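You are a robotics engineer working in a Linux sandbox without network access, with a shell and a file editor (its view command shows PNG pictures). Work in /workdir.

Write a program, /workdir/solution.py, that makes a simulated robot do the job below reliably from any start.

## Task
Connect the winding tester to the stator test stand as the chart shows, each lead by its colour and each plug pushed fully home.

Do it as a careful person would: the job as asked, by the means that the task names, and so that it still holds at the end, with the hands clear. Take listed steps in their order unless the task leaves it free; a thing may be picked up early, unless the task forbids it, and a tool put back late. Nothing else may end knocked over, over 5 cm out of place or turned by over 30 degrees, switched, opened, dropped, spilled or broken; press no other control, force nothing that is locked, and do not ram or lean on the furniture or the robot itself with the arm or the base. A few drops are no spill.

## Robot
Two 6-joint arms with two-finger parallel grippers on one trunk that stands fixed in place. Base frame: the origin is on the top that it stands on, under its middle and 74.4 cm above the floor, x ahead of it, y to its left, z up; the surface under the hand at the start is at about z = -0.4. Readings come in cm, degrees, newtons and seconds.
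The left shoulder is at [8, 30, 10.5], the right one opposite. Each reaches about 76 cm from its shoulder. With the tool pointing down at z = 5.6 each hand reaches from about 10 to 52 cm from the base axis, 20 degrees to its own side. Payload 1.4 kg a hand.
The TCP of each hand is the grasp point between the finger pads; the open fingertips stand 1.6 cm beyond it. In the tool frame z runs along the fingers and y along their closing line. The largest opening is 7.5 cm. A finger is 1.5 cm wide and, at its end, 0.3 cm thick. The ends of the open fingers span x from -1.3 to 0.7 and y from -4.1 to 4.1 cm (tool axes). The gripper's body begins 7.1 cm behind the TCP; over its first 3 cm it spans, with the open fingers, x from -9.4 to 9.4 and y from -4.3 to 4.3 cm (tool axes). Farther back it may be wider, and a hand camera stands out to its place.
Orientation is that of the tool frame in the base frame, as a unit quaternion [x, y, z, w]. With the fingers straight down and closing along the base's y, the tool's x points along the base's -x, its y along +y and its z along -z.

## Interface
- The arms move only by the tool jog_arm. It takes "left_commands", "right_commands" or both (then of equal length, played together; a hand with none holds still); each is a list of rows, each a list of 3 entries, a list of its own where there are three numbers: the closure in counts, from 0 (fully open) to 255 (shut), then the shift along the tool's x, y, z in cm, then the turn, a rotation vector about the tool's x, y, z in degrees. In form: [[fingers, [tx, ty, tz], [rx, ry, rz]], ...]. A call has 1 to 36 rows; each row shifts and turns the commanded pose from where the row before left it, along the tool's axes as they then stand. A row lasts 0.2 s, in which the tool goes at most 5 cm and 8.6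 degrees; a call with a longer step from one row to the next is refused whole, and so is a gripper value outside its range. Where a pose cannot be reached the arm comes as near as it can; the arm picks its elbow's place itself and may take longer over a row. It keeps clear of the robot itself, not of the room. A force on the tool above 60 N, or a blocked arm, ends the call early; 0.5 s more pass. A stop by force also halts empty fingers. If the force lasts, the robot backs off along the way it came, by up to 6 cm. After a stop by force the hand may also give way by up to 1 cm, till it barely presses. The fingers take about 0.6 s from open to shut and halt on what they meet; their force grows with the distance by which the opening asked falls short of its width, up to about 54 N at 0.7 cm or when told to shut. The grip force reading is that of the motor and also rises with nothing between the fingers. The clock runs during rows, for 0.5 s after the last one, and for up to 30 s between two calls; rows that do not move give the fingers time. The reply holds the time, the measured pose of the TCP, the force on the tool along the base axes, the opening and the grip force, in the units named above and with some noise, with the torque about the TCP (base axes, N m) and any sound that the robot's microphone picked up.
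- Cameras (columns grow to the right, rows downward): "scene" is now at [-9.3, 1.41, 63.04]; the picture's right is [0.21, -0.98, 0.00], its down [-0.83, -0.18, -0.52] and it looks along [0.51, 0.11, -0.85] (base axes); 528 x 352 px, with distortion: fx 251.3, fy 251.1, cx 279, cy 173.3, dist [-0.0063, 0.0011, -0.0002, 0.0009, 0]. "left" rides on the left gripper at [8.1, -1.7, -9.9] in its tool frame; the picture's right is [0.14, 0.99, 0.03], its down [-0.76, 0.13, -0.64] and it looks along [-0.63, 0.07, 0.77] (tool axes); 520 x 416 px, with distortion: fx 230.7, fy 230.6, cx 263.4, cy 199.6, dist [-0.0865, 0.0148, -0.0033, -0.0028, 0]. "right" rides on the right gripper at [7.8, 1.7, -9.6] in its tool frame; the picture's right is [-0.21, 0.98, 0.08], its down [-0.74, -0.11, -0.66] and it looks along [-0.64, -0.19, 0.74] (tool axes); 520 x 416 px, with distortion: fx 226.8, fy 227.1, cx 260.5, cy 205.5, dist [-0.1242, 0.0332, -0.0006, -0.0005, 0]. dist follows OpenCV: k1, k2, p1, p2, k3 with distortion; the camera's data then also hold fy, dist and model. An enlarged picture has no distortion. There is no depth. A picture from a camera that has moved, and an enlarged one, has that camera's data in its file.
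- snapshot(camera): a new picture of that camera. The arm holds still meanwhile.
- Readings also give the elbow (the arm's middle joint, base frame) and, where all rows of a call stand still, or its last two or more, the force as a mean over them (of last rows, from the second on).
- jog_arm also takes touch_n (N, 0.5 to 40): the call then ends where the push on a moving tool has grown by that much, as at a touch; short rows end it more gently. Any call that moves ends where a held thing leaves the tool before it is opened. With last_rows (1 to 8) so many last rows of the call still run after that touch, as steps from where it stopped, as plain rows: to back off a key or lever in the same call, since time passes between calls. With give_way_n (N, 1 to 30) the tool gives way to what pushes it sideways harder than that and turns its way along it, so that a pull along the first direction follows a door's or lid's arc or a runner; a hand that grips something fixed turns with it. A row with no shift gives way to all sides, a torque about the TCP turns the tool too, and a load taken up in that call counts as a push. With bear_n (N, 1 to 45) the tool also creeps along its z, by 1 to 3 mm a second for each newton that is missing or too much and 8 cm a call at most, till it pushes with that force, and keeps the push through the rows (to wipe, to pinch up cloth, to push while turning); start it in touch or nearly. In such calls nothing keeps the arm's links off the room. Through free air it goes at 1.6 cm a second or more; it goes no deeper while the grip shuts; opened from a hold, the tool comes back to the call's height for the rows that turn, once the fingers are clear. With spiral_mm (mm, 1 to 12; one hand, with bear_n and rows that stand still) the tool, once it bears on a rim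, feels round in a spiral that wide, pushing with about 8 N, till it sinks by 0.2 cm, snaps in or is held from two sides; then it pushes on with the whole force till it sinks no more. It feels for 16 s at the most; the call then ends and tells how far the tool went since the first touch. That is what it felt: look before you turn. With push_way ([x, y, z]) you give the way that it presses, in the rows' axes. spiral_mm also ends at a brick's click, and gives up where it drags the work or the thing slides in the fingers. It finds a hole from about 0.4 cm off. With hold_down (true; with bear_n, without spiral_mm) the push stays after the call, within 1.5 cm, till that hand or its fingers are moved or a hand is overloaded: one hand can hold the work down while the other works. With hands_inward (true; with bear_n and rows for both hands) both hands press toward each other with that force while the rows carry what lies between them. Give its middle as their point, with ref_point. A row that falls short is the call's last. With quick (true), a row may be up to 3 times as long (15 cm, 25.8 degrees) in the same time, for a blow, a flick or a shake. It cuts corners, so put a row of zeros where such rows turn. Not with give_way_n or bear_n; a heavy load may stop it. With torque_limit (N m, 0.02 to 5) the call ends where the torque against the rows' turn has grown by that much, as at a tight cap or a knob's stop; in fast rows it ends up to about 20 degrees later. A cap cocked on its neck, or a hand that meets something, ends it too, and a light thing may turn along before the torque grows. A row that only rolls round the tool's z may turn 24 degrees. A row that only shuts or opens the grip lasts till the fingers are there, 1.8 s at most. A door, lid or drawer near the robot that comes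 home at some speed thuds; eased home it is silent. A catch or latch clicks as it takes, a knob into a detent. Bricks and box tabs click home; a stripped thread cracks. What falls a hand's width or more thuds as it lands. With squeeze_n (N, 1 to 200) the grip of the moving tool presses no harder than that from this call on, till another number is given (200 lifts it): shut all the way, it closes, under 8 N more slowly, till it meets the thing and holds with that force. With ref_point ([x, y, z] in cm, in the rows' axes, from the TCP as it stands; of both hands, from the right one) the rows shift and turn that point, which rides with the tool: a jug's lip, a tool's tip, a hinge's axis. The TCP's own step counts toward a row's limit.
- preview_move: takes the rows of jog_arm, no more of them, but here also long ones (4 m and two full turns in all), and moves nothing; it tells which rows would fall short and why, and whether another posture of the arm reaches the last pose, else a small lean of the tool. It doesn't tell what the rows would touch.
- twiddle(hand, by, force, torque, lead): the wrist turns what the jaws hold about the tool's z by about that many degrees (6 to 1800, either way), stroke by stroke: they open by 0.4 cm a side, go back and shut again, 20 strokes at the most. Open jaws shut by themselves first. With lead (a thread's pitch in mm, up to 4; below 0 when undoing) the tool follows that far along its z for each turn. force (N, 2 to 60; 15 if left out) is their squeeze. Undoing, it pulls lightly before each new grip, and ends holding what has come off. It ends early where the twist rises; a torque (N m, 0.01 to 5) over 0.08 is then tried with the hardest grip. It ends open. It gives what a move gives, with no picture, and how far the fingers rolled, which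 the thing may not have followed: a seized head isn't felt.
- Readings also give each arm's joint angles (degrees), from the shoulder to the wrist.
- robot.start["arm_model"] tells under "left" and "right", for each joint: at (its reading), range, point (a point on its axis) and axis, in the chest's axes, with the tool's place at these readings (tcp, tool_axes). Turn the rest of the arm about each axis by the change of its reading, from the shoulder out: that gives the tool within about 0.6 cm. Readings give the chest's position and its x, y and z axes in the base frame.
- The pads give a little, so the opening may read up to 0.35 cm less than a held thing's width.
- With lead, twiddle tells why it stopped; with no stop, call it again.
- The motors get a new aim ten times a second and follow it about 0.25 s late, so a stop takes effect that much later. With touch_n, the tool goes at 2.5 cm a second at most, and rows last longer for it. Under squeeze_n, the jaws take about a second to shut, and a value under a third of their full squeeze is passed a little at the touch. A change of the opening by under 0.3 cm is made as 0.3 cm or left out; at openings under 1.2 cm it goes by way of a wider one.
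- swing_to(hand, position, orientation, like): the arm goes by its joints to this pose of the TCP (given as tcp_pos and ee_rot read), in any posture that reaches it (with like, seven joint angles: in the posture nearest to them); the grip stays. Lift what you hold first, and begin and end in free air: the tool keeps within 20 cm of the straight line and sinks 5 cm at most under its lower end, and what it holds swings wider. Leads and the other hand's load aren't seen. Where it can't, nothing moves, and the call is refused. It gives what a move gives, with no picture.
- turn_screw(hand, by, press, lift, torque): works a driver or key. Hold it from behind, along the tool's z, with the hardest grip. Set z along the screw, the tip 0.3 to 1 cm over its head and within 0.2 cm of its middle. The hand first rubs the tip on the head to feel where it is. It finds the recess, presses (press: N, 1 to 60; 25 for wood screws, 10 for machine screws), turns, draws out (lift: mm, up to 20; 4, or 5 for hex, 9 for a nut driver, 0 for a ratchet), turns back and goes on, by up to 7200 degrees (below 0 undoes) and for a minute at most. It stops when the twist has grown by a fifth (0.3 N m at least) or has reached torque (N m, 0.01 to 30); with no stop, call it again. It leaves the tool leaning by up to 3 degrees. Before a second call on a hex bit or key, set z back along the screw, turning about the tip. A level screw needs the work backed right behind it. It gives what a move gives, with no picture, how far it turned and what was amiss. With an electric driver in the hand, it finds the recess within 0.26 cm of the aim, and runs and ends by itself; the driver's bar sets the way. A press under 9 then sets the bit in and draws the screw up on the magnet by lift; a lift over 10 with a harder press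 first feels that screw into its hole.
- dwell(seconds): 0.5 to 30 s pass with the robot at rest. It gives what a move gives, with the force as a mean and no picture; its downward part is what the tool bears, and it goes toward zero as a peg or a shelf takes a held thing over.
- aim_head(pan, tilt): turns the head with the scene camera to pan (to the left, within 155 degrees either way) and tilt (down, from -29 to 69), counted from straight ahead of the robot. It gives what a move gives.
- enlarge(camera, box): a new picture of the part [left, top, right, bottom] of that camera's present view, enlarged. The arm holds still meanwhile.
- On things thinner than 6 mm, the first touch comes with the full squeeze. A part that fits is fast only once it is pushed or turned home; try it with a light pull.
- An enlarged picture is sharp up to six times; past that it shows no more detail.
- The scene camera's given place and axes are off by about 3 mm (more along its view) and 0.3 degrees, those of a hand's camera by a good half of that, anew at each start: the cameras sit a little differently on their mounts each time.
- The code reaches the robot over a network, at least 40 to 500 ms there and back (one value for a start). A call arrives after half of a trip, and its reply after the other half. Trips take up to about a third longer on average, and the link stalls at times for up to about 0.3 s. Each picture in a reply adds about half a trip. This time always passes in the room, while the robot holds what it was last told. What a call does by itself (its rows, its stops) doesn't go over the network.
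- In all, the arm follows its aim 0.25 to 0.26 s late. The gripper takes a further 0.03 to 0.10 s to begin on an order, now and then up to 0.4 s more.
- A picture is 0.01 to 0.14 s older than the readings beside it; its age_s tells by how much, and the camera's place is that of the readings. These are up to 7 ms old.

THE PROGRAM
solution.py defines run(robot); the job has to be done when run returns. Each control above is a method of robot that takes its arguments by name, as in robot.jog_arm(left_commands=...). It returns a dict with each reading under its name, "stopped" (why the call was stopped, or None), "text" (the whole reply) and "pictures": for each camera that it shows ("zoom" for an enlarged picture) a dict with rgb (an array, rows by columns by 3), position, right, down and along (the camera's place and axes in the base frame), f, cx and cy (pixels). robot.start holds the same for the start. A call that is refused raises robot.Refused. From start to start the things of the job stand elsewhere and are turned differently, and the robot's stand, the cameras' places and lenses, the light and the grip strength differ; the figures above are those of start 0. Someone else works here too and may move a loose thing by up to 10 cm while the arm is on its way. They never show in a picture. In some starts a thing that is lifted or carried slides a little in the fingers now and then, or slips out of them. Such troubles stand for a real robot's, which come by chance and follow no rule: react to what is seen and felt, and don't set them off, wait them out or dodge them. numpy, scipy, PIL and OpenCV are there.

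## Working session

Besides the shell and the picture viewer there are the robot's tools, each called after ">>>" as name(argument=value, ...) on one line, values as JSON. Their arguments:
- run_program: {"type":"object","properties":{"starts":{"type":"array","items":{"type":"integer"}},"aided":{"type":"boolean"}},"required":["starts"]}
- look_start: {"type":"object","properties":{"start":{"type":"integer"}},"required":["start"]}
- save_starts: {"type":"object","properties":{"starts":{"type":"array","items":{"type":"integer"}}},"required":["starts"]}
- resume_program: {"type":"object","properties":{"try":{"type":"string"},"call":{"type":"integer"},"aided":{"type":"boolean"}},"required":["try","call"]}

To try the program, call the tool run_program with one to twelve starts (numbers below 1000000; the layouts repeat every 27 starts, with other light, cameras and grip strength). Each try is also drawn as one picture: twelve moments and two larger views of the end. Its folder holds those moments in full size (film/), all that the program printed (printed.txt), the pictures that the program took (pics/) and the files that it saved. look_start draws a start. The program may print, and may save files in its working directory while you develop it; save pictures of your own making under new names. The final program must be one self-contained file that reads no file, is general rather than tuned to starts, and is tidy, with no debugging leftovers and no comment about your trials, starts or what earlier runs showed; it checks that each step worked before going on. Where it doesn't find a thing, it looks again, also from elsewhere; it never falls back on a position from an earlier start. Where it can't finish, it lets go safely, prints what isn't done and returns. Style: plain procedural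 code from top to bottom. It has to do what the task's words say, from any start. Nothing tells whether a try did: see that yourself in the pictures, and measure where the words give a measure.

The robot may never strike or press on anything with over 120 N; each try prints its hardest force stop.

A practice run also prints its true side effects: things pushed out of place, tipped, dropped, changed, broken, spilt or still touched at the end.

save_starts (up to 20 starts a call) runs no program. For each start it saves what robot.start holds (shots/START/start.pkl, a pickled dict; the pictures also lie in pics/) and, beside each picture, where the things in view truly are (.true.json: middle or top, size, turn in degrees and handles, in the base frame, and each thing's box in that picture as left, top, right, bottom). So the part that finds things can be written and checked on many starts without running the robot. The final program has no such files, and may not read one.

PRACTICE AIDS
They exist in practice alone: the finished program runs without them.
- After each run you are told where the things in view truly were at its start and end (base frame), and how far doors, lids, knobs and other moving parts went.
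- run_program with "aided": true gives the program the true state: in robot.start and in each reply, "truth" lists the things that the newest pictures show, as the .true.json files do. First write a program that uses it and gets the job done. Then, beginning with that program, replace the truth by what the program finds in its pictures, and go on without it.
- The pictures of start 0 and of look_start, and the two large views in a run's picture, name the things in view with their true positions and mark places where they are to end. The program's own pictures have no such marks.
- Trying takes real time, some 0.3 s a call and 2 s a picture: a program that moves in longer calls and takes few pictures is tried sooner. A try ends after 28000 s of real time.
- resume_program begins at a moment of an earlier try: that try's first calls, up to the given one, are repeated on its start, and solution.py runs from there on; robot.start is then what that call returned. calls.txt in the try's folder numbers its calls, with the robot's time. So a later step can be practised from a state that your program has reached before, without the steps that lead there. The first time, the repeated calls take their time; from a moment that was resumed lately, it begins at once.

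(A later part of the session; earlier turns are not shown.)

```bash
cd /workdir && wc -l parts/*.py && cat parts/10_head.py parts/40_arms.py
```

```text
  186 parts/10_head.py
  173 parts/20_panels.py
  187 parts/30_plugs.py
  353 parts/40_arms.py
  158 parts/50_looking.py
   84 parts/55_chart.py
  231 parts/60_handling.py
  260 parts/70_plugging.py
  112 parts/80_freeing.py
  157 parts/90_job.py
 1901 total
"""Connect the winding tester to the stator test stand as the chart shows.

Lengths are in cm and angles in degrees. A pose is a pair (position, 3 x 3 axes).
The sizes of the things are nominal; the scale seen at the sockets multiplies them.
"""
import itertools
import re

import cv2
import numpy as np
from scipy import ndimage
from scipy.optimize import least_squares, linear_sum_assignment
from scipy.spatial.distance import cdist
from scipy.spatial.transform import Rotation

HANDS = ("left", "right")
OTHER = {"left": "right", "right": "left"}
SIDE = {"left": 1.0, "right": -1.0}
COLOURS = ("red", "yellow", "blue", "black", "green")
TINTS = {"red": (1.05, -0.1), "yellow": (0.17, -1.2), "blue": (-0.45, 0.55), "green": (-0.8, -0.55)}
UP = np.array([0.0, 0.0, 1.0])

SOCKET_PITCH = 4.445
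SOCKET_HEIGHT = 3.89
DISC_RADIUS = 0.88
DEVICE_WIDTH = 24.0
DEVICE_DEPTH = 13.0
PANEL_HEIGHT = {"tester": 11.2, "stand": 7.4}
STATOR_HEIGHT = 14.6
PLUG_HALF = np.array([1.667, 0.695, 0.695])
PLUG_ROUNDING = 0.3
PIN_LENGTH = 1.76
CABLE_LENGTH = 46.0

FULL_OPENING = 7.5
FINGER_CORNER = np.array([0.5, 0.0, 1.5])
FINGER_SLOPE = ((0, 1.33, 3.1, 4.9, 5.64, 6.2, 6.6), (1.13, 2.43, 4.3, 5.93, 6.9, 8.2, 9.9))
FRICTION = np.array([0.35, 0.8, 0.85, 1.0, 0.55, 0.45])
STIFFNESS = np.radians([80.0, 80.0, 80.0, 10.0, 10.0, 10.0])
ARM_DOUBT = np.array([1.0, 1.0, 1.0, 2.5, 2.0, 2.5, 0.5, 0.4, 0.4, 0.15, 0.15, 0.15, 0.7, 0.7, 0.7])
STRAIGHT_ELBOW = 24.0
PARKED = (26.0, 42.0, 25.0)
BENCH_MIDDLE = (28.0, 0.0)
PLUGGING_TILT = 41.0
PICK_OPENING = 2.6
HOVER = 5.5
MOST_STRAIN = 20.0
SNAG_LAG = 5.0
PULLING_LAG = 16.0
BRACING = 7.0
MOST_STEPS = 45
PUSHES = (4, 6, 8, 10, 12, 14, 16, 18, 20, 22, 24, 26, 28, 30, 32, 34)
WIGGLE = ((0, 0), (2.5, 0), (-2.5, 0), (0, 0), (0, 1.5), (0, -1.5), (0, 0))
HOLE_SEARCH = ((0, 0), (0, 0), (0, 0), (0, 0.1), (0, -0.1), (0, 0), (0.12, 0), (-0.12, 0), (0, 0.25), (0, -0.25))

HEAD_POSES = ((0, 55), (0, 46), (15, 62), (-15, 62))
MAP_X = (4.0, 64.0)
MAP_Y = (-56.0, 54.0)
MAP_RES = 10.0
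PRINT_RES = 20.0
PIXEL_ORIGIN = 0.5


# ---------------------------------------------------------------- geometry

def unit(v):
    return np.asarray(v, float) / np.linalg.norm(v, axis=-1, keepdims=True)


def turn(vector):
    return Rotation.from_rotvec(np.radians(vector)).as_matrix()


def turn_vector(axes):
    return np.degrees(Rotation.from_matrix(axes).as_rotvec())


def heading(direction):
    return np.degrees(np.arctan2(direction[1], direction[0]))


def wrap(angle):
    return (angle + 180.0) % 360.0 - 180.0


def chain(outer, inner):
    return outer[0] + outer[1] @ inner[0], outer[1] @ inner[1]


def invert(pose):
    return -pose[1].T @ pose[0], pose[1].T


def place(pose, points):
    return pose[0] + np.asarray(points, float) @ pose[1].T


def nudge(pose, change):
    """The pose shifted along and turned about its own axes."""
    return chain(pose, (np.asarray(change[:3], float), turn(change[3:])))


def gap(pose, goal):
    """Shift and turn, in the outer axes, that lead from the pose to the goal."""
    return np.r_[goal[0] - pose[0], turn_vector(goal[1] @ pose[1].T)]


# ---------------------------------------------------------------- pictures

def as_view(picture):
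    axes = np.array([picture["right"], picture["down"], picture["along"]], float).T
    return {"image": np.asarray(picture["rgb"], np.float32),
            "pose": (np.array(picture["position"], float), Rotation.from_matrix(axes).as_matrix()),
            "f": np.array([picture["f"], picture.get("fy", picture["f"])], float),
            "centre": np.array([picture["cx"], picture["cy"]], float) - PIXEL_ORIGIN,
            "dist": picture.get("dist")}


def project(view, points):
    local = (np.asarray(points, float) - view["pose"][0]) @ view["pose"][1]
    depth = np.maximum(local[..., 2], 1e-3)
    x, y = np.clip(local[..., 0] / depth, -50, 50), np.clip(local[..., 1] / depth, -50, 50)
    if view["dist"] is not None:
        k1, k2, p1, p2, k3 = view["dist"]
        r2 = np.minimum(x * x + y * y, 3.0)
        radial = 1 + r2 * (k1 + r2 * (k2 + r2 * k3))
        x, y = (x * radial + 2 * p1 * x * y + p2 * (r2 + 2 * x * x),
                y * radial + p1 * (r2 + 2 * y * y) + 2 * p2 * x * y)
    return np.stack([x, y], -1) * view["f"] + view["centre"]


def resample(view, points):
    """The picture's colours at a grid of points, and how far inside the picture each lies."""
    pixels = project(view, points).astype(np.float32)
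    rows, columns = view["image"].shape[:2]
    inside = np.minimum(pixels, [columns - 1, rows - 1] - pixels).min(-1)
    pixels = np.clip(pixels, -2, max(rows, columns) + 2)
    image = cv2.remap(view["image"], pixels, None, cv2.INTER_CUBIC, borderMode=cv2.BORDER_REPLICATE)
    return np.clip(image, 0, 255), inside


def sample(image, pixels):
    """Bilinear samples at an array of (column, row) pairs."""
    pixels = np.asarray(pixels, np.float32)
    flat = pixels.reshape(-1, pixels.shape[-2], 2)
    values = cv2.remap(image, flat, None, cv2.INTER_LINEAR, borderMode=cv2.BORDER_REPLICATE)
    return values.reshape(pixels.shape[:-1] + image.shape[2:])


def blur(image, sigma):
    return cv2.GaussianBlur(image, (0, 0), sigma)


def map_points(height):
    x, y = np.meshgrid(np.arange(MAP_X[1], MAP_X[0], -1 / MAP_RES),
                       np.arange(MAP_Y[1], MAP_Y[0], -1 / MAP_RES), indexing="ij")
    return np.stack([x, y, np.full_like(x, height)], -1)


def map_pixels(points):
    points = np.asarray(points, float)
    return np.stack([MAP_Y[1] - points[..., 1], MAP_X[1] - points[..., 0]], -1) * MAP_RES


def table_map(views, height):
    """The pictures laid together on a level plane, as if seen from above."""
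    points = map_points(height)
    image = np.zeros(points.shape, np.float32)
    best = np.full(points.shape[:2], -1e9)
    for view in views:
        part, inside = resample(view, points)
        image[inside > best] = part[inside > best]
        best = np.maximum(best, inside)
    return image, best > 0


def peak_offset(before, at, after):
    """Where the parabola through three samples peaks, counted from the middle one."""
    return np.clip(0.5 * (after - before) / np.maximum(2 * at - before - after, 1e-9), -1, 1)


def circle(count):
    angles = np.arange(count) * 2 * np.pi / count
    return np.stack([np.cos(angles), np.sin(angles)], -1)


# ---------------------------------------------------------------- the arms
# Each arm has the maker's model, in which rows are commanded, and a fitted one,
# which tells where the hand truly is among the things that the head camera has seen.

def read_pose(reply, hand):
    return np.array(reply[f"{hand}_tcp_pos"], float), Rotation.from_quat(reply[f"{hand}_ee_rot"]).as_matrix()


def new_arm(start, hand):
    given = start["arm_model"][hand]
    chest = np.array(start["chest position"], float), np.array(start["chest axes"], float).T
    moving = np.linalg.norm(given["axis"], axis=1) > 0.5
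    tool = np.array(given["tcp"], float), Rotation.from_matrix(np.transpose(given["tool_axes"])).as_matrix()
    model = {"at": np.array(given["at"])[moving], "range": np.array(given["range"])[moving],
             "points": place(chest, given["point"])[moving],
             "axes": unit(np.array(given["axis"])[moving] @ chest[1].T), "tool": chain(chest, tool)}
    model["range"][2, 0] = STRAIGHT_ELBOW
    return {"model": model, "fitted": model, "moving": moving, "sightings": [],
            "mount": chain(invert(read_pose(start, hand)), as_view(start["pictures"][hand])["pose"]),
            "aim": model["at"], "lead": np.outer([-1, 1], FRICTION), "gauged": False,
            "opening": FULL_OPENING, "held": None, "most_lag": SNAG_LAG, "tried": []}


def link_frames(model, joints):
    """For rows of joint angles: the tool's poses, and each joint's places and axes."""
    joints = np.atleast_2d(joints)
    position, axes = np.zeros((len(joints), 3)), np.eye(3)
    anchors, hinges = [], []
    for axis, point, angles in zip(model["axes"], model["points"], (joints - model["at"]).T):
        anchors.append(position + axes @ point)
        axes = axes @ turn(np.outer(angles, axis))
        hinges.append(axes @ axis)
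        position = anchors[-1] - axes @ point
    return chain((position, axes), model["tool"]), np.array(anchors), np.array(hinges)


def forward(model, joints):
    """For rows of joint angles: the tool's positions, its axes, and their change with each joint."""
    (position, axes), anchors, hinges = link_frames(model, joints)
    shifts = np.radians(np.cross(hinges, position - anchors))
    return position, axes, np.concatenate([shifts, hinges], -1).transpose(1, 2, 0)


def pose_at(model, joints):
    position, axes, _ = forward(model, joints)
    return position[0], axes[0]


def solve(model, poses):
    """Joint angles for a list of tool poses, and how many degrees each keeps from the joints' limits."""
    positions, axes = np.array([pose[0] for pose in poses]), np.array([pose[1] for pose in poses])
    joints = np.tile(model["at"], (len(poses), 1))
    low, high = model["range"].T
    for _ in range(30):
        position, turned, rates = forward(model, joints)
        error = np.c_[positions - position, turn_vector(axes @ turned.transpose(0, 2, 1))]
        if np.abs(error).max() < 1e-3:
            break
        back = rates.transpose(0, 2, 1)
        step = np.linalg.solve(back @ rates + 1e-4 * np.eye(6), back @ error[..., None])[..., 0]
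        joints = joints + step / np.maximum(np.abs(step).max(1, keepdims=True) / 20, 1)
        joints = np.c_[np.clip(joints, low, high)[:, :5], wrap(joints[:, 5])]
    room = np.minimum(joints - low, high - joints).min(1)
    return joints, np.where(np.abs(error).max(1) < 0.05, room, -90.0)


def read_joints(cell, hand):
    """The joint readings, sharpened by the finer reading of the tool's position."""
    arm = cell[hand]
    joints = np.array(cell["reply"][f"{hand}_joint angles"], float)[arm["moving"]]
    position, _, rates = forward(arm["model"], joints)
    return joints + np.linalg.pinv(rates[0, :3]) @ (read_pose(cell["reply"], hand)[0] - position[0])


def tool_pose(cell, hand):
    return pose_at(cell[hand]["fitted"], read_joints(cell, hand))


def hand_axes(yaw, tilt, lean=0.0):
    """Fingers down, their sloping side facing yaw, their tips swung forward by tilt and leftward by lean."""
    return turn([0, 0, yaw]) @ turn([lean, 0, 0]) @ turn([0, 180 - tilt, 0])


def add_sighting(cell, hand, camera):
    """Refits the arm's model to one more sighting of where its camera truly is."""
    arm = cell[hand]
    arm["sightings"].append((read_joints(cell, hand), chain(camera, invert(arm["mount"]))))
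    joints, tools = zip(*arm["sightings"])

    def fitted(errors):
        model, shift = arm["model"], errors[6:9]
        return {**model, "at": model["at"] - errors[:6], "points": model["points"] + shift,
                "tool": nudge((model["tool"][0] + shift, model["tool"][1]), errors[9:])}

    def misfit(errors):
        position, axes, _ = forward(fitted(errors), joints)
        shifts = np.array([tool[0] for tool in tools]) - position
        turns = turn_vector(np.array([tool[1] for tool in tools]) @ axes.transpose(0, 2, 1))
        return np.r_[np.arcsinh(np.r_[shifts / 0.15, turns / 0.4]).ravel(), errors / ARM_DOUBT]

    fit = least_squares(misfit, np.zeros(15))
    note("arm fit", hand, fit.x, fit.cost)  #DBG
    arm["fitted"] = fitted(fit.x)


def rows_through(arm, aims):
    poses = list(zip(*forward(arm["model"], [arm["aim"], *aims])[:2]))
    closure = round(255 * (1 - arm["opening"] / FULL_OPENING))
    steps = [chain(invert(before), after) for before, after in zip(poses, poses[1:])]
    return [[closure, shift.round(6).tolist(), turn_vector(axes).round(6).tolist()] for shift, axes in steps]


def jog(cell, hand, aims):
    """Gives the arm these aims, one a row. False if the robot refused, stopped it or let it fall short."""
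    arm = cell[hand]
    for first in range(0, len(aims), 36):
        part = aims[first:first + 36]
        try:
            reply = cell["reply"] = cell["robot"].jog_arm(**{f"{hand}_commands": rows_through(arm, part)})
        except cell["robot"].Refused:
            note("!! REFUSED")  #DBG
            return False
        cell["snaps"] += "snap" in str(reply.get("heard"))
        for l in [l for l in reply["text"].splitlines() if not l.startswith(("left_", "right_", "chest", "head", "time", "stops so")) and "allow a turn" not in l and "so far" not in l]: note("SAYS", l)  #DBG
        short = re.search(r"out of reach.*?row (\d+)", reply["text"])
        if reply["stopped"]:
            note("STOPPED", hand, reply["stopped"])  #DBG
            for each in HANDS:
                cell[each].update(aim=read_joints(cell, each), gauged=False)
            return False
        if short:
            arm.update(aim=np.mean([arm["aim"], *part][int(short[1]) - 1:int(short[1]) + 1], axis=0), gauged=False)
            return False
        arm["aim"] = part[-1]
    note("    drive", hand[0], len(aims), "q", read_joints(cell, hand).round(), "lead", aims[-1] - read_joints(cell, hand), "tcp", reply[hand + "_tcp_pos"], "F", reply[hand + "_contact_force"], "w", reply[hand + "_width"])  #DBG
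    return True


def paced(arm, path, pace):
    """Aims, pace cm apart, that lead from the present one through these joint angles."""
    aims = []
    for first, last in zip([arm["aim"], *path], path):
        position, axes, _ = forward(arm["model"], np.linspace(first, last, 60))
        turns = np.linalg.norm(turn_vector(axes[1:] @ axes[:-1].transpose(0, 2, 1)), axis=1)
        cost = np.r_[0, np.cumsum(np.maximum(np.linalg.norm(np.diff(position, axis=0), axis=1) / pace,
                                             turns / min(7.5, 3 * pace)) + 1e-9)]
        marks = np.linspace(0, cost[-1], int(np.ceil(cost[-1])) + 1)[1:]
        aims.extend(first + np.outer(np.interp(marks, cost, np.linspace(0, 1, 60)), last - first))
    return aims


def drive(cell, hand, path, pace=3.0, rest=0):
    """Leads the arm's aim through these joint angles and rests some rows. False if the robot stopped it."""
    aims = [cell[hand]["aim"], *paced(cell[hand], path, pace)]
    return jog(cell, hand, aims[1:] + aims[-1:] * rest)


def carry(cell, hand, path, pace):
    """Like drive, in short stages. Where the lead holds the hand back, the hand gives way and stops."""
    arm = cell[hand]
    aims = [arm["aim"], *paced(arm, path, pace)]
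    stage = max(round(4.5 / pace), 2)
    for first in range(1, len(aims), stage):
        if not jog(cell, hand, aims[first:first + stage]):
            return False
        if np.abs(arm["aim"] - read_joints(cell, hand)).max() > arm["most_lag"]:
            note("!! SNAG", (arm["aim"] - read_joints(cell, hand)).round())  #DBG
            jog(cell, hand, aims[max(first - stage - 1, 0):first + stage][::-1])
            return False
    return True


def set_fingers(cell, hand, opening):
    """Opens or shuts the fingers and tells the width that they come to."""
    cell[hand]["opening"] = opening
    drive(cell, hand, [], rest=4)
    return cell["reply"][f"{hand}_width"]


def leads(arm, ways):
    """How far the aim has to run ahead of each joint that is to turn this way (-1, 0 or 1)."""
    return arm["lead"].mean(0) + ways * (arm["lead"][1] - arm["lead"][0]) / 2


def strain(arm, joints, point, force):
    """How far the aim has to lie beyond the joints for a point of the tool to bear on something with this force."""
    _, axes, rates = forward(arm["fitted"], joints)
    beyond = rates[0].T @ np.r_[np.degrees(force), np.cross(axes[0] @ point, force)] / 100 / STIFFNESS
    return beyond / max(np.abs(beyond).max() / MOST_STRAIN, 1)


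def move(cell, hand, path, pace=3.0):
    """Like drive, but makes up for the joints' friction."""
    corners = np.array([read_joints(cell, hand), *path])
    ways = np.clip(np.diff(corners, axis=0) / 0.3, -1, 1)
    aims = corners + leads(cell[hand], 0.85 * np.r_[ways[:1], ways])
    return carry(cell, hand, aims, pace) if cell[hand]["held"] else drive(cell, hand, aims, pace, rest=2)


def settle(cell, hand, goal, within, free):
    """Creeps up on these joint angles till no joint leaves the tool off by more than within cm.

    What is left over in free air tells the joints' friction in this posture."""
    arm = cell[hand]
    levers = np.maximum(np.linalg.norm(forward(arm["model"], goal)[2][0, :3], axis=0), 0.1)
    for _ in range(2):
        before = read_joints(cell, hand)
        ways = np.sign(goal - before) * (np.abs(goal - before) * levers > within)
        if not ways.any():
            break
        aim = np.where(ways, goal, before) + leads(arm, ways)
        if not drive(cell, hand, [before + leads(arm, 0), aim], rest=3):
            break
        ahead = aim - read_joints(cell, hand)
        note("  settle", hand, goal - before, "->", goal - read_joints(cell, hand), "lead", ahead)  #DBG
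        for row, way in enumerate((-1, 1)):
            learnt = np.clip(ahead, way * FRICTION - 1.0, way * FRICTION + 1.0)
            arm["lead"][row] += np.where(free & (ways == way), 0.8 * (learnt - arm["lead"][row]), 0)


def gauge(cell, hand):
    """Rocks all joints in free air to learn their friction and where the robot's aim lies."""
    arm = cell[hand]
    middle, rock = arm["aim"], 4.0 * np.array([1, 1, -1, 1, 1, 1])
    behind = []
    for way in (1, -1):
        if not drive(cell, hand, [middle - way * rock / 2, middle + way * rock], pace=1.0, rest=3):
            return
        behind.append(arm["aim"] - read_joints(cell, hand))
    arm.update(aim=arm["aim"] - np.mean(behind, axis=0), gauged=True,
               lead=np.outer([-1, 1], np.abs(behind[0] - behind[1]) / 2))
    note("gauge", hand, np.mean(behind, axis=0), arm["lead"][1])  #DBG


# ---------------------------------------------------------------- keeping clear

def hand_cloud(arm, opening):
    """Points on the fingers, the gripper's body, its motor and its camera, in the tool's frame."""
    points = []
    for up in np.arange(0, 6.7, 1.1):
        ahead = np.interp(up, *FINGER_SLOPE)
        points += [(FINGER_CORNER[0] - along, side * (opening / 2 + 0.3 + 0.33 * up), FINGER_CORNER[2] - up)
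                   for along in (0, ahead / 2, ahead) for side in (-1, 1)]
    points += itertools.product((-9.4, -6, -3, 0), (-4.6, 0, 4.6), (-5.5, -9.5))
    points += [(3.3 * x - 4.4, 3.3 * y, z) for x, y in circle(6) for z in (-14, -20)]
    points += list(place(arm["mount"], list(itertools.product((-1.6, 1.6), (-1.6, 1.6), (0, -2.6)))))
    return np.array(points, float)


def device_boxes(device):
    """Boxes (pose, low corner, high corner) that hold a device and the plugs in it."""
    boxes = [([0, -DEVICE_WIDTH / 2, 0], [DEVICE_DEPTH, DEVICE_WIDTH / 2, PANEL_HEIGHT[device["kind"]]])]
    if device["kind"] == "stand":
        boxes += [([1.0, -10, 0], [DEVICE_DEPTH, 10, 10]), ([3.5, -6.5, 0], [DEVICE_DEPTH, 6.5, STATOR_HEIGHT])]
    for colour in device["plugged"]:
        socket = np.array([0, (2 - device["sockets"][colour]) * SOCKET_PITCH, SOCKET_HEIGHT])
        boxes.append((socket - PLUG_HALF * [2, 1, 1], socket + PLUG_HALF * [0, 1, 1]))
    return [(device["pose"], *((np.array(box) - SOCKET_HEIGHT * UP) * device["scale"])) for box in boxes]


def box_distance(box, points):
    local = place(invert(box[0]), points)
    beyond = np.maximum(box[1] - local, local - box[2])
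    return np.linalg.norm(np.maximum(beyond, 0), axis=-1) + np.minimum(beyond.max(-1), 0)


def room_at(cell, points):
    """How far points are from the devices, the trunk and the arms' feet."""
    distances = [box_distance(box, points) for device in cell["devices"].values() for box in device_boxes(device)]
    distances.append(np.linalg.norm(points[..., :2], axis=-1) - 7.0)
    for hand in HANDS:
        foot = cell[hand]["model"]["points"][0]
        distances.append(np.maximum(np.linalg.norm((points - foot)[..., :2], axis=-1) - 6.5, points[..., 2] - 16))
    return np.min(distances, axis=0)


def arm_cloud(arm, joints, opening):
    """For rows of joint angles, balls (centres and radii) that stand for the links, the hand and its plug."""
    (position, axes), anchors, _ = link_frames(arm["fitted"], joints)
    cloud = hand_cloud(arm, opening)
    if arm["held"]:
        cloud = np.r_[cloud, place(arm["held"], [[PLUG_HALF[0] + PIN_LENGTH, 0, 0]])]
    links = np.concatenate([np.linspace(anchors[2], anchors[3], 8), anchors[4:]]).transpose(1, 0, 2)
    return (np.concatenate([position[:, None] + cloud @ axes.transpose(0, 2, 1), links], axis=1),
            np.r_[np.zeros(len(cloud)), np.linspace(6.5, 4.0, 8), 4.0, 4.0])


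def clearance(cell, hand, joints, opening):
    """For rows of joint angles, how near the arm and its plug come to anything but the bench."""
    other = cell[OTHER[hand]]
    centres, radii = arm_cloud(cell[hand], joints, opening)
    beside = arm_cloud(other, read_joints(cell, OTHER[hand]), other["opening"])
    return np.minimum((room_at(cell, centres) - radii).min(1), cloud_gap((centres, radii), beside))


def cloud_gap(moving, standing):
    """For each posture of one arm, how near it comes to the other, allowing for the space between the balls."""
    return np.array([(cdist(centres, standing[0][0]) - moving[1][:, None] - standing[1]).min() - 2.0
                     for centres in moving[0]])


def shifted(pose, shift):
    return pose[0] + shift, pose[1]


def travel(cell, hand, goal, pace=3.5):
    """Takes the tool to a pose, on the lowest way that keeps clear. False if it didn't get there."""
    arm = cell[hand]
    here, now = tool_pose(cell, hand), read_joints(cell, hand)
    best = -np.inf, None
    for rise, back in ((0, 0), (3, 0), (2, 4), (7, 0), (6, 7), (12, 0), (12, 7), (18, 0)):
        top = min(here[0][2], goal[0][2]) + rise
        vias = [shifted(pose, [-back, 0, max(top - pose[0][2], 0)]) for pose in (here, goal)] if rise else []
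        path, room = solve(arm["fitted"], vias + [goal])
        if room[-1] < 0:
            return False
        path[room < 0] = np.clip(path[room < 0], *(arm["model"]["range"] + [3, -3]).T)
        fine = np.concatenate([np.linspace(first, last, 25) for first, last in zip([now, *path], path)])
        clear = clearance(cell, hand, fine, arm["opening"])
        heights = forward(arm["fitted"], fine)[0][:, 2]
        spare = min(clear.min() - min(2.5, clear[0], clear[-1]),
                    heights.min() - min(cell["table"] + 6, heights[0], heights[-1])) - 0.7 * (room.min() < 0)
        if spare > best[0]:
            best = spare, path
        if spare > -0.3:
            break
    note("  travel", hand, best[0], rise, room.min(), goal[0])  #DBG
    return best[0] > -2.0 and move(cell, hand, best[1], pace)


def glide(cell, hand, goal, pace=1.5, within=None):
    """Takes the tool to a pose in a straight line. False if it didn't get there."""
    here = tool_pose(cell, hand)
    change = gap(here, goal)
    count = int(max(np.linalg.norm(change[:3]) / 5, np.linalg.norm(change[3:]) / 10)) + 1
    path, room = solve(cell[hand]["fitted"], [(here[0] + share * change[:3], turn(share * change[3:]) @ here[1])
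                                              for share in np.arange(1, count + 1) / count])
    if room.min() < 0 or not move(cell, hand, path, pace):
        return False
    if within:
        settle(cell, hand, path[-1], within, goal[0][2] > cell["table"] + 3)
    return True


def park(cell, hand):
    """Takes a hand up and out of the head camera's view of the work."""
    goal = np.array(PARKED) * [1, SIDE[hand], 1], hand_axes(30 * SIDE[hand], 35)
    if np.linalg.norm(tool_pose(cell, hand)[0] - goal[0]) > 5:
        travel(cell, hand, goal, 4.5)
    if not cell[hand]["gauged"]:
        gauge(cell, hand)
```

```bash
cd /workdir && cat parts/60_handling.py
```

```text
# ---------------------------------------------------------------- picking up and laying down
# A grip is the tool's pose in the frame of a plug that lies on the bench.

def grip_pose(cell, axes, along, above):
    """The grip whose fingertips lie that far along the plug, and that far above the bench."""
    tips = np.array([FINGER_CORNER + [-x, side * (PICK_OPENING / 2 + 0.3), 0]
                     for x in (0, FINGER_SLOPE[1][0]) for side in (-1, 1)]) @ axes.T
    middle = tips.mean(0)
    return np.array([along - middle[0], -middle[1], above - PLUG_HALF[2] * cell["scale"] - tips[:, 2].min()]), axes


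def plugging_grip(cell):
    """Leaning back so far that the gripper stays behind the plug's front."""
    return grip_pose(cell, hand_axes(0, PLUGGING_TILT), 0.0, 0.22)


def ease(cell, hand, tools):
    """For each pose of the tool, from 0 to 1, how easily the hand gets there; below 0 if it doesn't."""
    joints, room = solve(cell[hand]["fitted"], tools)
    return np.minimum(np.minimum((room - 3) / 12, (clearance(cell, hand, joints, PICK_OPENING) - 0.3) / 1.5), 1)


def times_tried(cell, hand, tools):
    """For each pose of the tool, how often the hand has gone there for a plug since the last one went home."""
    return np.array([sum(np.linalg.norm(tool[0] - tried[0]) < 3 and np.trace(tool[1].T @ tried[1]) > 2.88
                         for tried in cell[hand]["tried"]) for tool in tools])


def meets_body(cell, hand, tool):
    """Whether the robot would stop the hand short of this pose, to keep it off its own body."""
    arm = cell[hand]
    rows = rows_through(arm, solve(arm["fitted"], [raised(tool, HOVER), shifted(tool, [-0.5, 0, -0.3])])[0])
    text = cell["robot"].preview_move(**{f"{hand}_commands": rows})["text"]
    if "every" not in text: note("preview", text)  #DBG
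    return bool(re.search(r"row 2: [^;)]*body", text))


def ready_to_plug(cell, hand, colour, plug):
    """Whether the hand can take the plug with the plugging grip where it lies."""
    tool = chain(plug, plugging_grip(cell))
    around = place(plug, list(itertools.product(np.arange(-2, 2.1, 0.5), np.arange(-1.5, 1.6, 0.5), [0])))
    room = sample(room_on_bench(cell, colour), map_pixels(around)).min()
    note("ready?", ease(cell, hand, [tool, shifted(tool, HOVER * UP)]), room)  #DBG
    return (room > 0.4 and ease(cell, hand, [tool, shifted(tool, HOVER * UP)]).min() > 0.2
            and not times_tried(cell, hand, [tool])[0] and not meets_body(cell, hand, tool))


def choose_grip(cell, wanted, colour, plug):
    """Merit, hand and grip of the best way to pick a plug up, the wanted hand first; None if there's none."""
    styles = np.array(list(itertools.product((0, 180), (-28, -14, 0, 14, 28, 42), (-24, -12, 0, 12, 24),
                                             (-0.8, 0, 0.8))))
    grips = [grip_pose(cell, hand_axes(flip, tilt, lean), along, max(0.45 - abs(lean) / 45, 0.05))
             for flip, tilt, lean, along in styles]
    tools = [chain(plug, grip) for grip in grips]
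    fingers = np.array(list(itertools.product((-0.4, 0, 0.4), (-1.5, -1.1, 0, 1.1, 1.5), [0])))
    spots = place(plug, fingers + np.outer(styles[:, 3], [1, 0, 0])[:, None])
    room = sample(room_on_bench(cell, colour), map_pixels(spots))
    merits = 2 * np.minimum(room, 0.4).mean(1) - np.abs(styles - [0, 8, 0, 0]) @ [0.008, 0.012, 0.04, 0.15]
    options = []
    for hand in HANDS:
        easy = np.minimum(ease(cell, hand, tools), ease(cell, hand, [raised(tool, HOVER) for tool in tools]))
        options += [(merit + each - 1.5 * (hand != wanted), hand, grip)
                    for merit, each, grip in zip(merits - times_tried(cell, hand, tools), easy, grips) if each > 0]
    while options:
        merit, hand, grip = max(options, key=lambda option: option[0])
        note("grip", merit, hand, styles[[g is grip for g in grips]])  #DBG
        if not meets_body(cell, hand, chain(plug, grip)):
            return merit, hand, grip
        options = [option for option in options if option[1] != hand or np.trace(option[2][1].T @ grip[1]) < 2.95]
    return None


def raised(tool, height):
    """The tool drawn up from a plug, without brushing it sideways."""
    across = tool[1][:, 1]
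    return shifted(tool, height * unit(UP - across[2] * across))


def free_spots(cell, colour, plug):
    """Poses for laying a plug down, as positions and axes, and how awkward each is."""
    grid = np.array(list(itertools.product(np.arange(18, 42, 2), np.arange(-42, 43, 2), np.arange(-90, 91, 15))))
    positions, axes = np.c_[grid[:, :2], np.full(len(grid), plug[0][2])], turn(np.outer(grid[:, 2], UP))
    around = np.array(list(itertools.product(np.arange(-3, 3.1), (-1.2, 0, 1.2), [0])))
    around = positions[:, None] + around @ axes.transpose(0, 2, 1)
    free = np.minimum(sample(room_on_bench(cell, colour), map_pixels(around)), room_at(cell, around) - 2).min(1)
    tail_shifts = positions - 8 * axes[:, :, 0] - place(plug, [-8, 0, 0])
    cost = (2 * np.maximum(2 - free, 0) ** 2 + 0.008 * np.abs(wrap(grid[:, 2] - heading(plug[1][:, 0])))
            + 0.08 * np.linalg.norm(tail_shifts, axis=1) + 0.1 * np.maximum(tail_shifts @ plug[1][:, 0], 0))
    for device in cell["devices"].values():
        for other in device["plugged"]:
            anchor = place(socket_pose(device, other, device["pose"]), [-6, 0, 0])
            cost += np.maximum(8 - np.linalg.norm(positions - anchor, axis=1), 0)
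            if other == colour:
                span = np.linalg.norm(positions - 4 * axes[:, :, 0] - anchor, axis=1)
                cost += np.maximum(span - 0.82 * CABLE_LENGTH * cell["scale"], 0) ** 2
    return positions, axes, cost


def choose_spot(cell, hand, spots, taker, grips, spring):
    """The least awkward spot where this hand can lay its plug and the taker can use one of the grips, or None.

    The cable may turn the plug by spring degrees once it is let go."""
    positions, axes, cost = spots
    for part in np.array_split(np.argsort(cost)[:np.sum(cost < cost.min() + 9)], 8):
        poses = list(zip(positions[part], axes[part]))
        if not poses:
            break
        laying = [ease(cell, hand, [shifted(chain(pose, invert(cell[hand]["held"])), rise * UP) for pose in poses])
                  for rise in (0, HOVER)]
        taking = [[ease(cell, taker, [chain(nudge(pose, [0, 0, 0, 0, 0, yaw]), grip) for pose in poses])
                   for yaw in {0, spring}] for grip in grips]
        easy = (np.minimum(np.min(laying, axis=0) + 0.25, np.max(taking, axis=0).min(0))
                - times_tried(cell, taker, [chain(pose, grips[0]) for pose in poses]))
        if easy.max() > 0.4:
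            best = np.where(easy > 0.4, cost[part] - easy, np.inf).argmin()
            note("spot", poses[best][0], heading(poses[best][1][:, 0]), cost[part][best], easy[best])  #DBG
            return poses[best]
    note("!! NO SPOT")  #DBG
    return None


def sight_plug(cell, hand, colour, guess, search):
    """The pose of a lying plug in the hand camera's picture, or None. The plug may be rolled onto its edge."""
    view = close_up(cell, hand, guess[0], 6 + 3 * search)
    doubt = [0.4 + search / 2, 0.4 + search / 2, 0.3, 12, 3, 3 + 5 * search]
    found, best = None, 0.4
    for roll, yaw in ((0, 0), (30, 0), (-30, 0), (0, 15), (0, -15)):
        pose, quality = fit_plug(cell, view, colour, guess, doubt, search, (roll, 0, yaw * search / 2))
        note("sight", colour, search, roll, yaw, "off", chain(invert(guess), pose)[0], turn_vector(guess[1].T @ pose[1]), quality)  #DBG
        merit = quality - 0.3 * max(abs(pose[0][2] - guess[0][2]) - 0.4, 0) - 0.05 * bool(roll or yaw)
        if merit > best:
            found, best = upright(pose), merit
        if best > 0.75:
            break
    STAT["merit"] = best  #DBG
    return found


def holds_plug(cell, hand):
    """Whether the fingers stand as wide as one plug."""
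    return -0.3 < cell["reply"][f"{hand}_width"] - 2 * PLUG_HALF[1] * cell["scale"] < 0.15


def grasp(cell, hand, colour, guess, grip):
    """From close by, brings the fingers round a plug and shuts them. Tells where it lies, or None if they missed it."""
    arm = cell[hand]
    plug = sight_plug(cell, hand, colour, guess, 0.8) or guess
    tools = [chain(plug, grip), chain((plug[0], guess[1]), grip)]
    if not glide(cell, hand, tools[int(solve(arm["fitted"], tools)[1][0] < 3)], 0.7, within=0.12):
        return None
    plug = sight_plug(cell, hand, colour, plug, 0.5) or plug
    note("rel", chain(invert(plug), tool_pose(cell, hand))[0] - grip[0], cell["reply"][hand + "_contact_force"])  #DBG
    position, axes = chain(invert(tool_pose(cell, hand)), plug)
    set_fingers(cell, hand, 0.0)
    if not holds_plug(cell, hand):
        note("TAKE FAILED", cell["reply"][hand + "_width"])  #DBG
        snapshot(cell, hand)  #DBG
        return None
    ahead, left = unit(axes[:, 0] * [1, 0, 1]), np.array([0, np.sign(axes[1, 1]), 0])
    arm["held"] = position * [1, 0, 1], np.array([ahead, left, np.cross(ahead, left)]).T
    return plug


def take(cell, hand, colour, plug, grip):
    """Goes to a plug and grips it. Tells where it lies, or None if it isn't in the hand."""
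    arm = cell[hand]
    arm["tried"].append(chain(plug, grip))
    arm["opening"] = PICK_OPENING + 1.0
    if not travel(cell, hand, raised(chain(plug, grip), HOVER)):
        return None
    plug = sight_plug(cell, hand, colour, plug, 2.0)
    if not plug or not glide(cell, hand, raised(chain(plug, grip), 2.4), within=0.15):
        note("TAKE FAILED", "unseen")  #DBG
        return None
    arm["opening"] = PICK_OPENING
    return grasp(cell, hand, colour, plug, grip)


def slip_out(cell, hand, colour, plug):
    """Draws a gripped plug lengthwise from under any cable that lies across it."""
    along = np.arange(-4.0, 3.6, 0.2)
    crossed = along[sample(room_on_bench(cell, colour), map_pixels(place(plug, np.outer(along, [1, 0, 0])))) < 0.3]
    if len(crossed):
        tool = tool_pose(cell, hand)
        fingers = place(invert(plug), place(tool, FINGER_CORNER * UP))[0]
        way = crossed[crossed > fingers].min() - 5.5 if crossed.max() > fingers else crossed.max() + 6.0
        note("!! slip", round(way, 1))  #DBG
        goal = shifted(tool, plug[1] @ [way, 0, 0.3])
        if ease(cell, hand, [goal])[0] > 0:
            glide(cell, hand, goal)


def lift(cell, hand, height=HOVER):
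    return glide(cell, hand, raised(tool_pose(cell, hand), height)) and holds_plug(cell, hand)


def set_down(cell, hand, spot):
    """Carries the plug to a spot on the bench and keeps hold of it."""
    goal = chain(spot, invert(cell[hand]["held"]))
    return (travel(cell, hand, shifted(goal, HOVER * UP), 2.5) and glide(cell, hand, goal, 1.0)
            and holds_plug(cell, hand))


def regrip(cell, hand, colour):
    """Changes to the plugging grip while the plug lies between the loosened fingers, where its cable can't turn it."""
    arm = cell[hand]
    plug = level(chain(tool_pose(cell, hand), arm["held"]))
    set_fingers(cell, hand, 2 * PLUG_HALF[1] * cell["scale"] + 0.4)
    arm["held"] = None
    arm["tried"].append(chain(plug, plugging_grip(cell)))
    return (glide(cell, hand, chain(plug, grip_pose(cell, hand_axes(0, PLUGGING_TILT - 14), 0.0, 0.4)), 1.2)
            and grasp(cell, hand, colour, plug, plugging_grip(cell)))


def let_go(cell, hand):
    """Lays whatever the hand holds on the bench below it, opens the fingers and draws them up."""
    arm = cell[hand]
    if arm["held"] and cell["reply"][f"{hand}_width"] > 0.5:
        plug = chain(tool_pose(cell, hand), arm["held"])
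        backs = np.outer(np.arange(12), [-1, 0, 0])
        below = plug[0] * [1, 1, 0] + (lying_height(cell) + 0.3) * UP + backs
        best = np.minimum(room_at(cell, below), 7).argmax()
        glide(cell, hand, shifted(tool_pose(cell, hand), backs[best]))
        glide(cell, hand, shifted(tool_pose(cell, hand), (below[best] - plug[0]) * UP), 1.0)
    if arm["opening"] < PICK_OPENING:
        set_fingers(cell, hand, PICK_OPENING)
    arm["held"] = None
    if tool_pose(cell, hand)[0][2] < cell["table"] + HOVER:
        glide(cell, hand, raised(tool_pose(cell, hand), HOVER))
```

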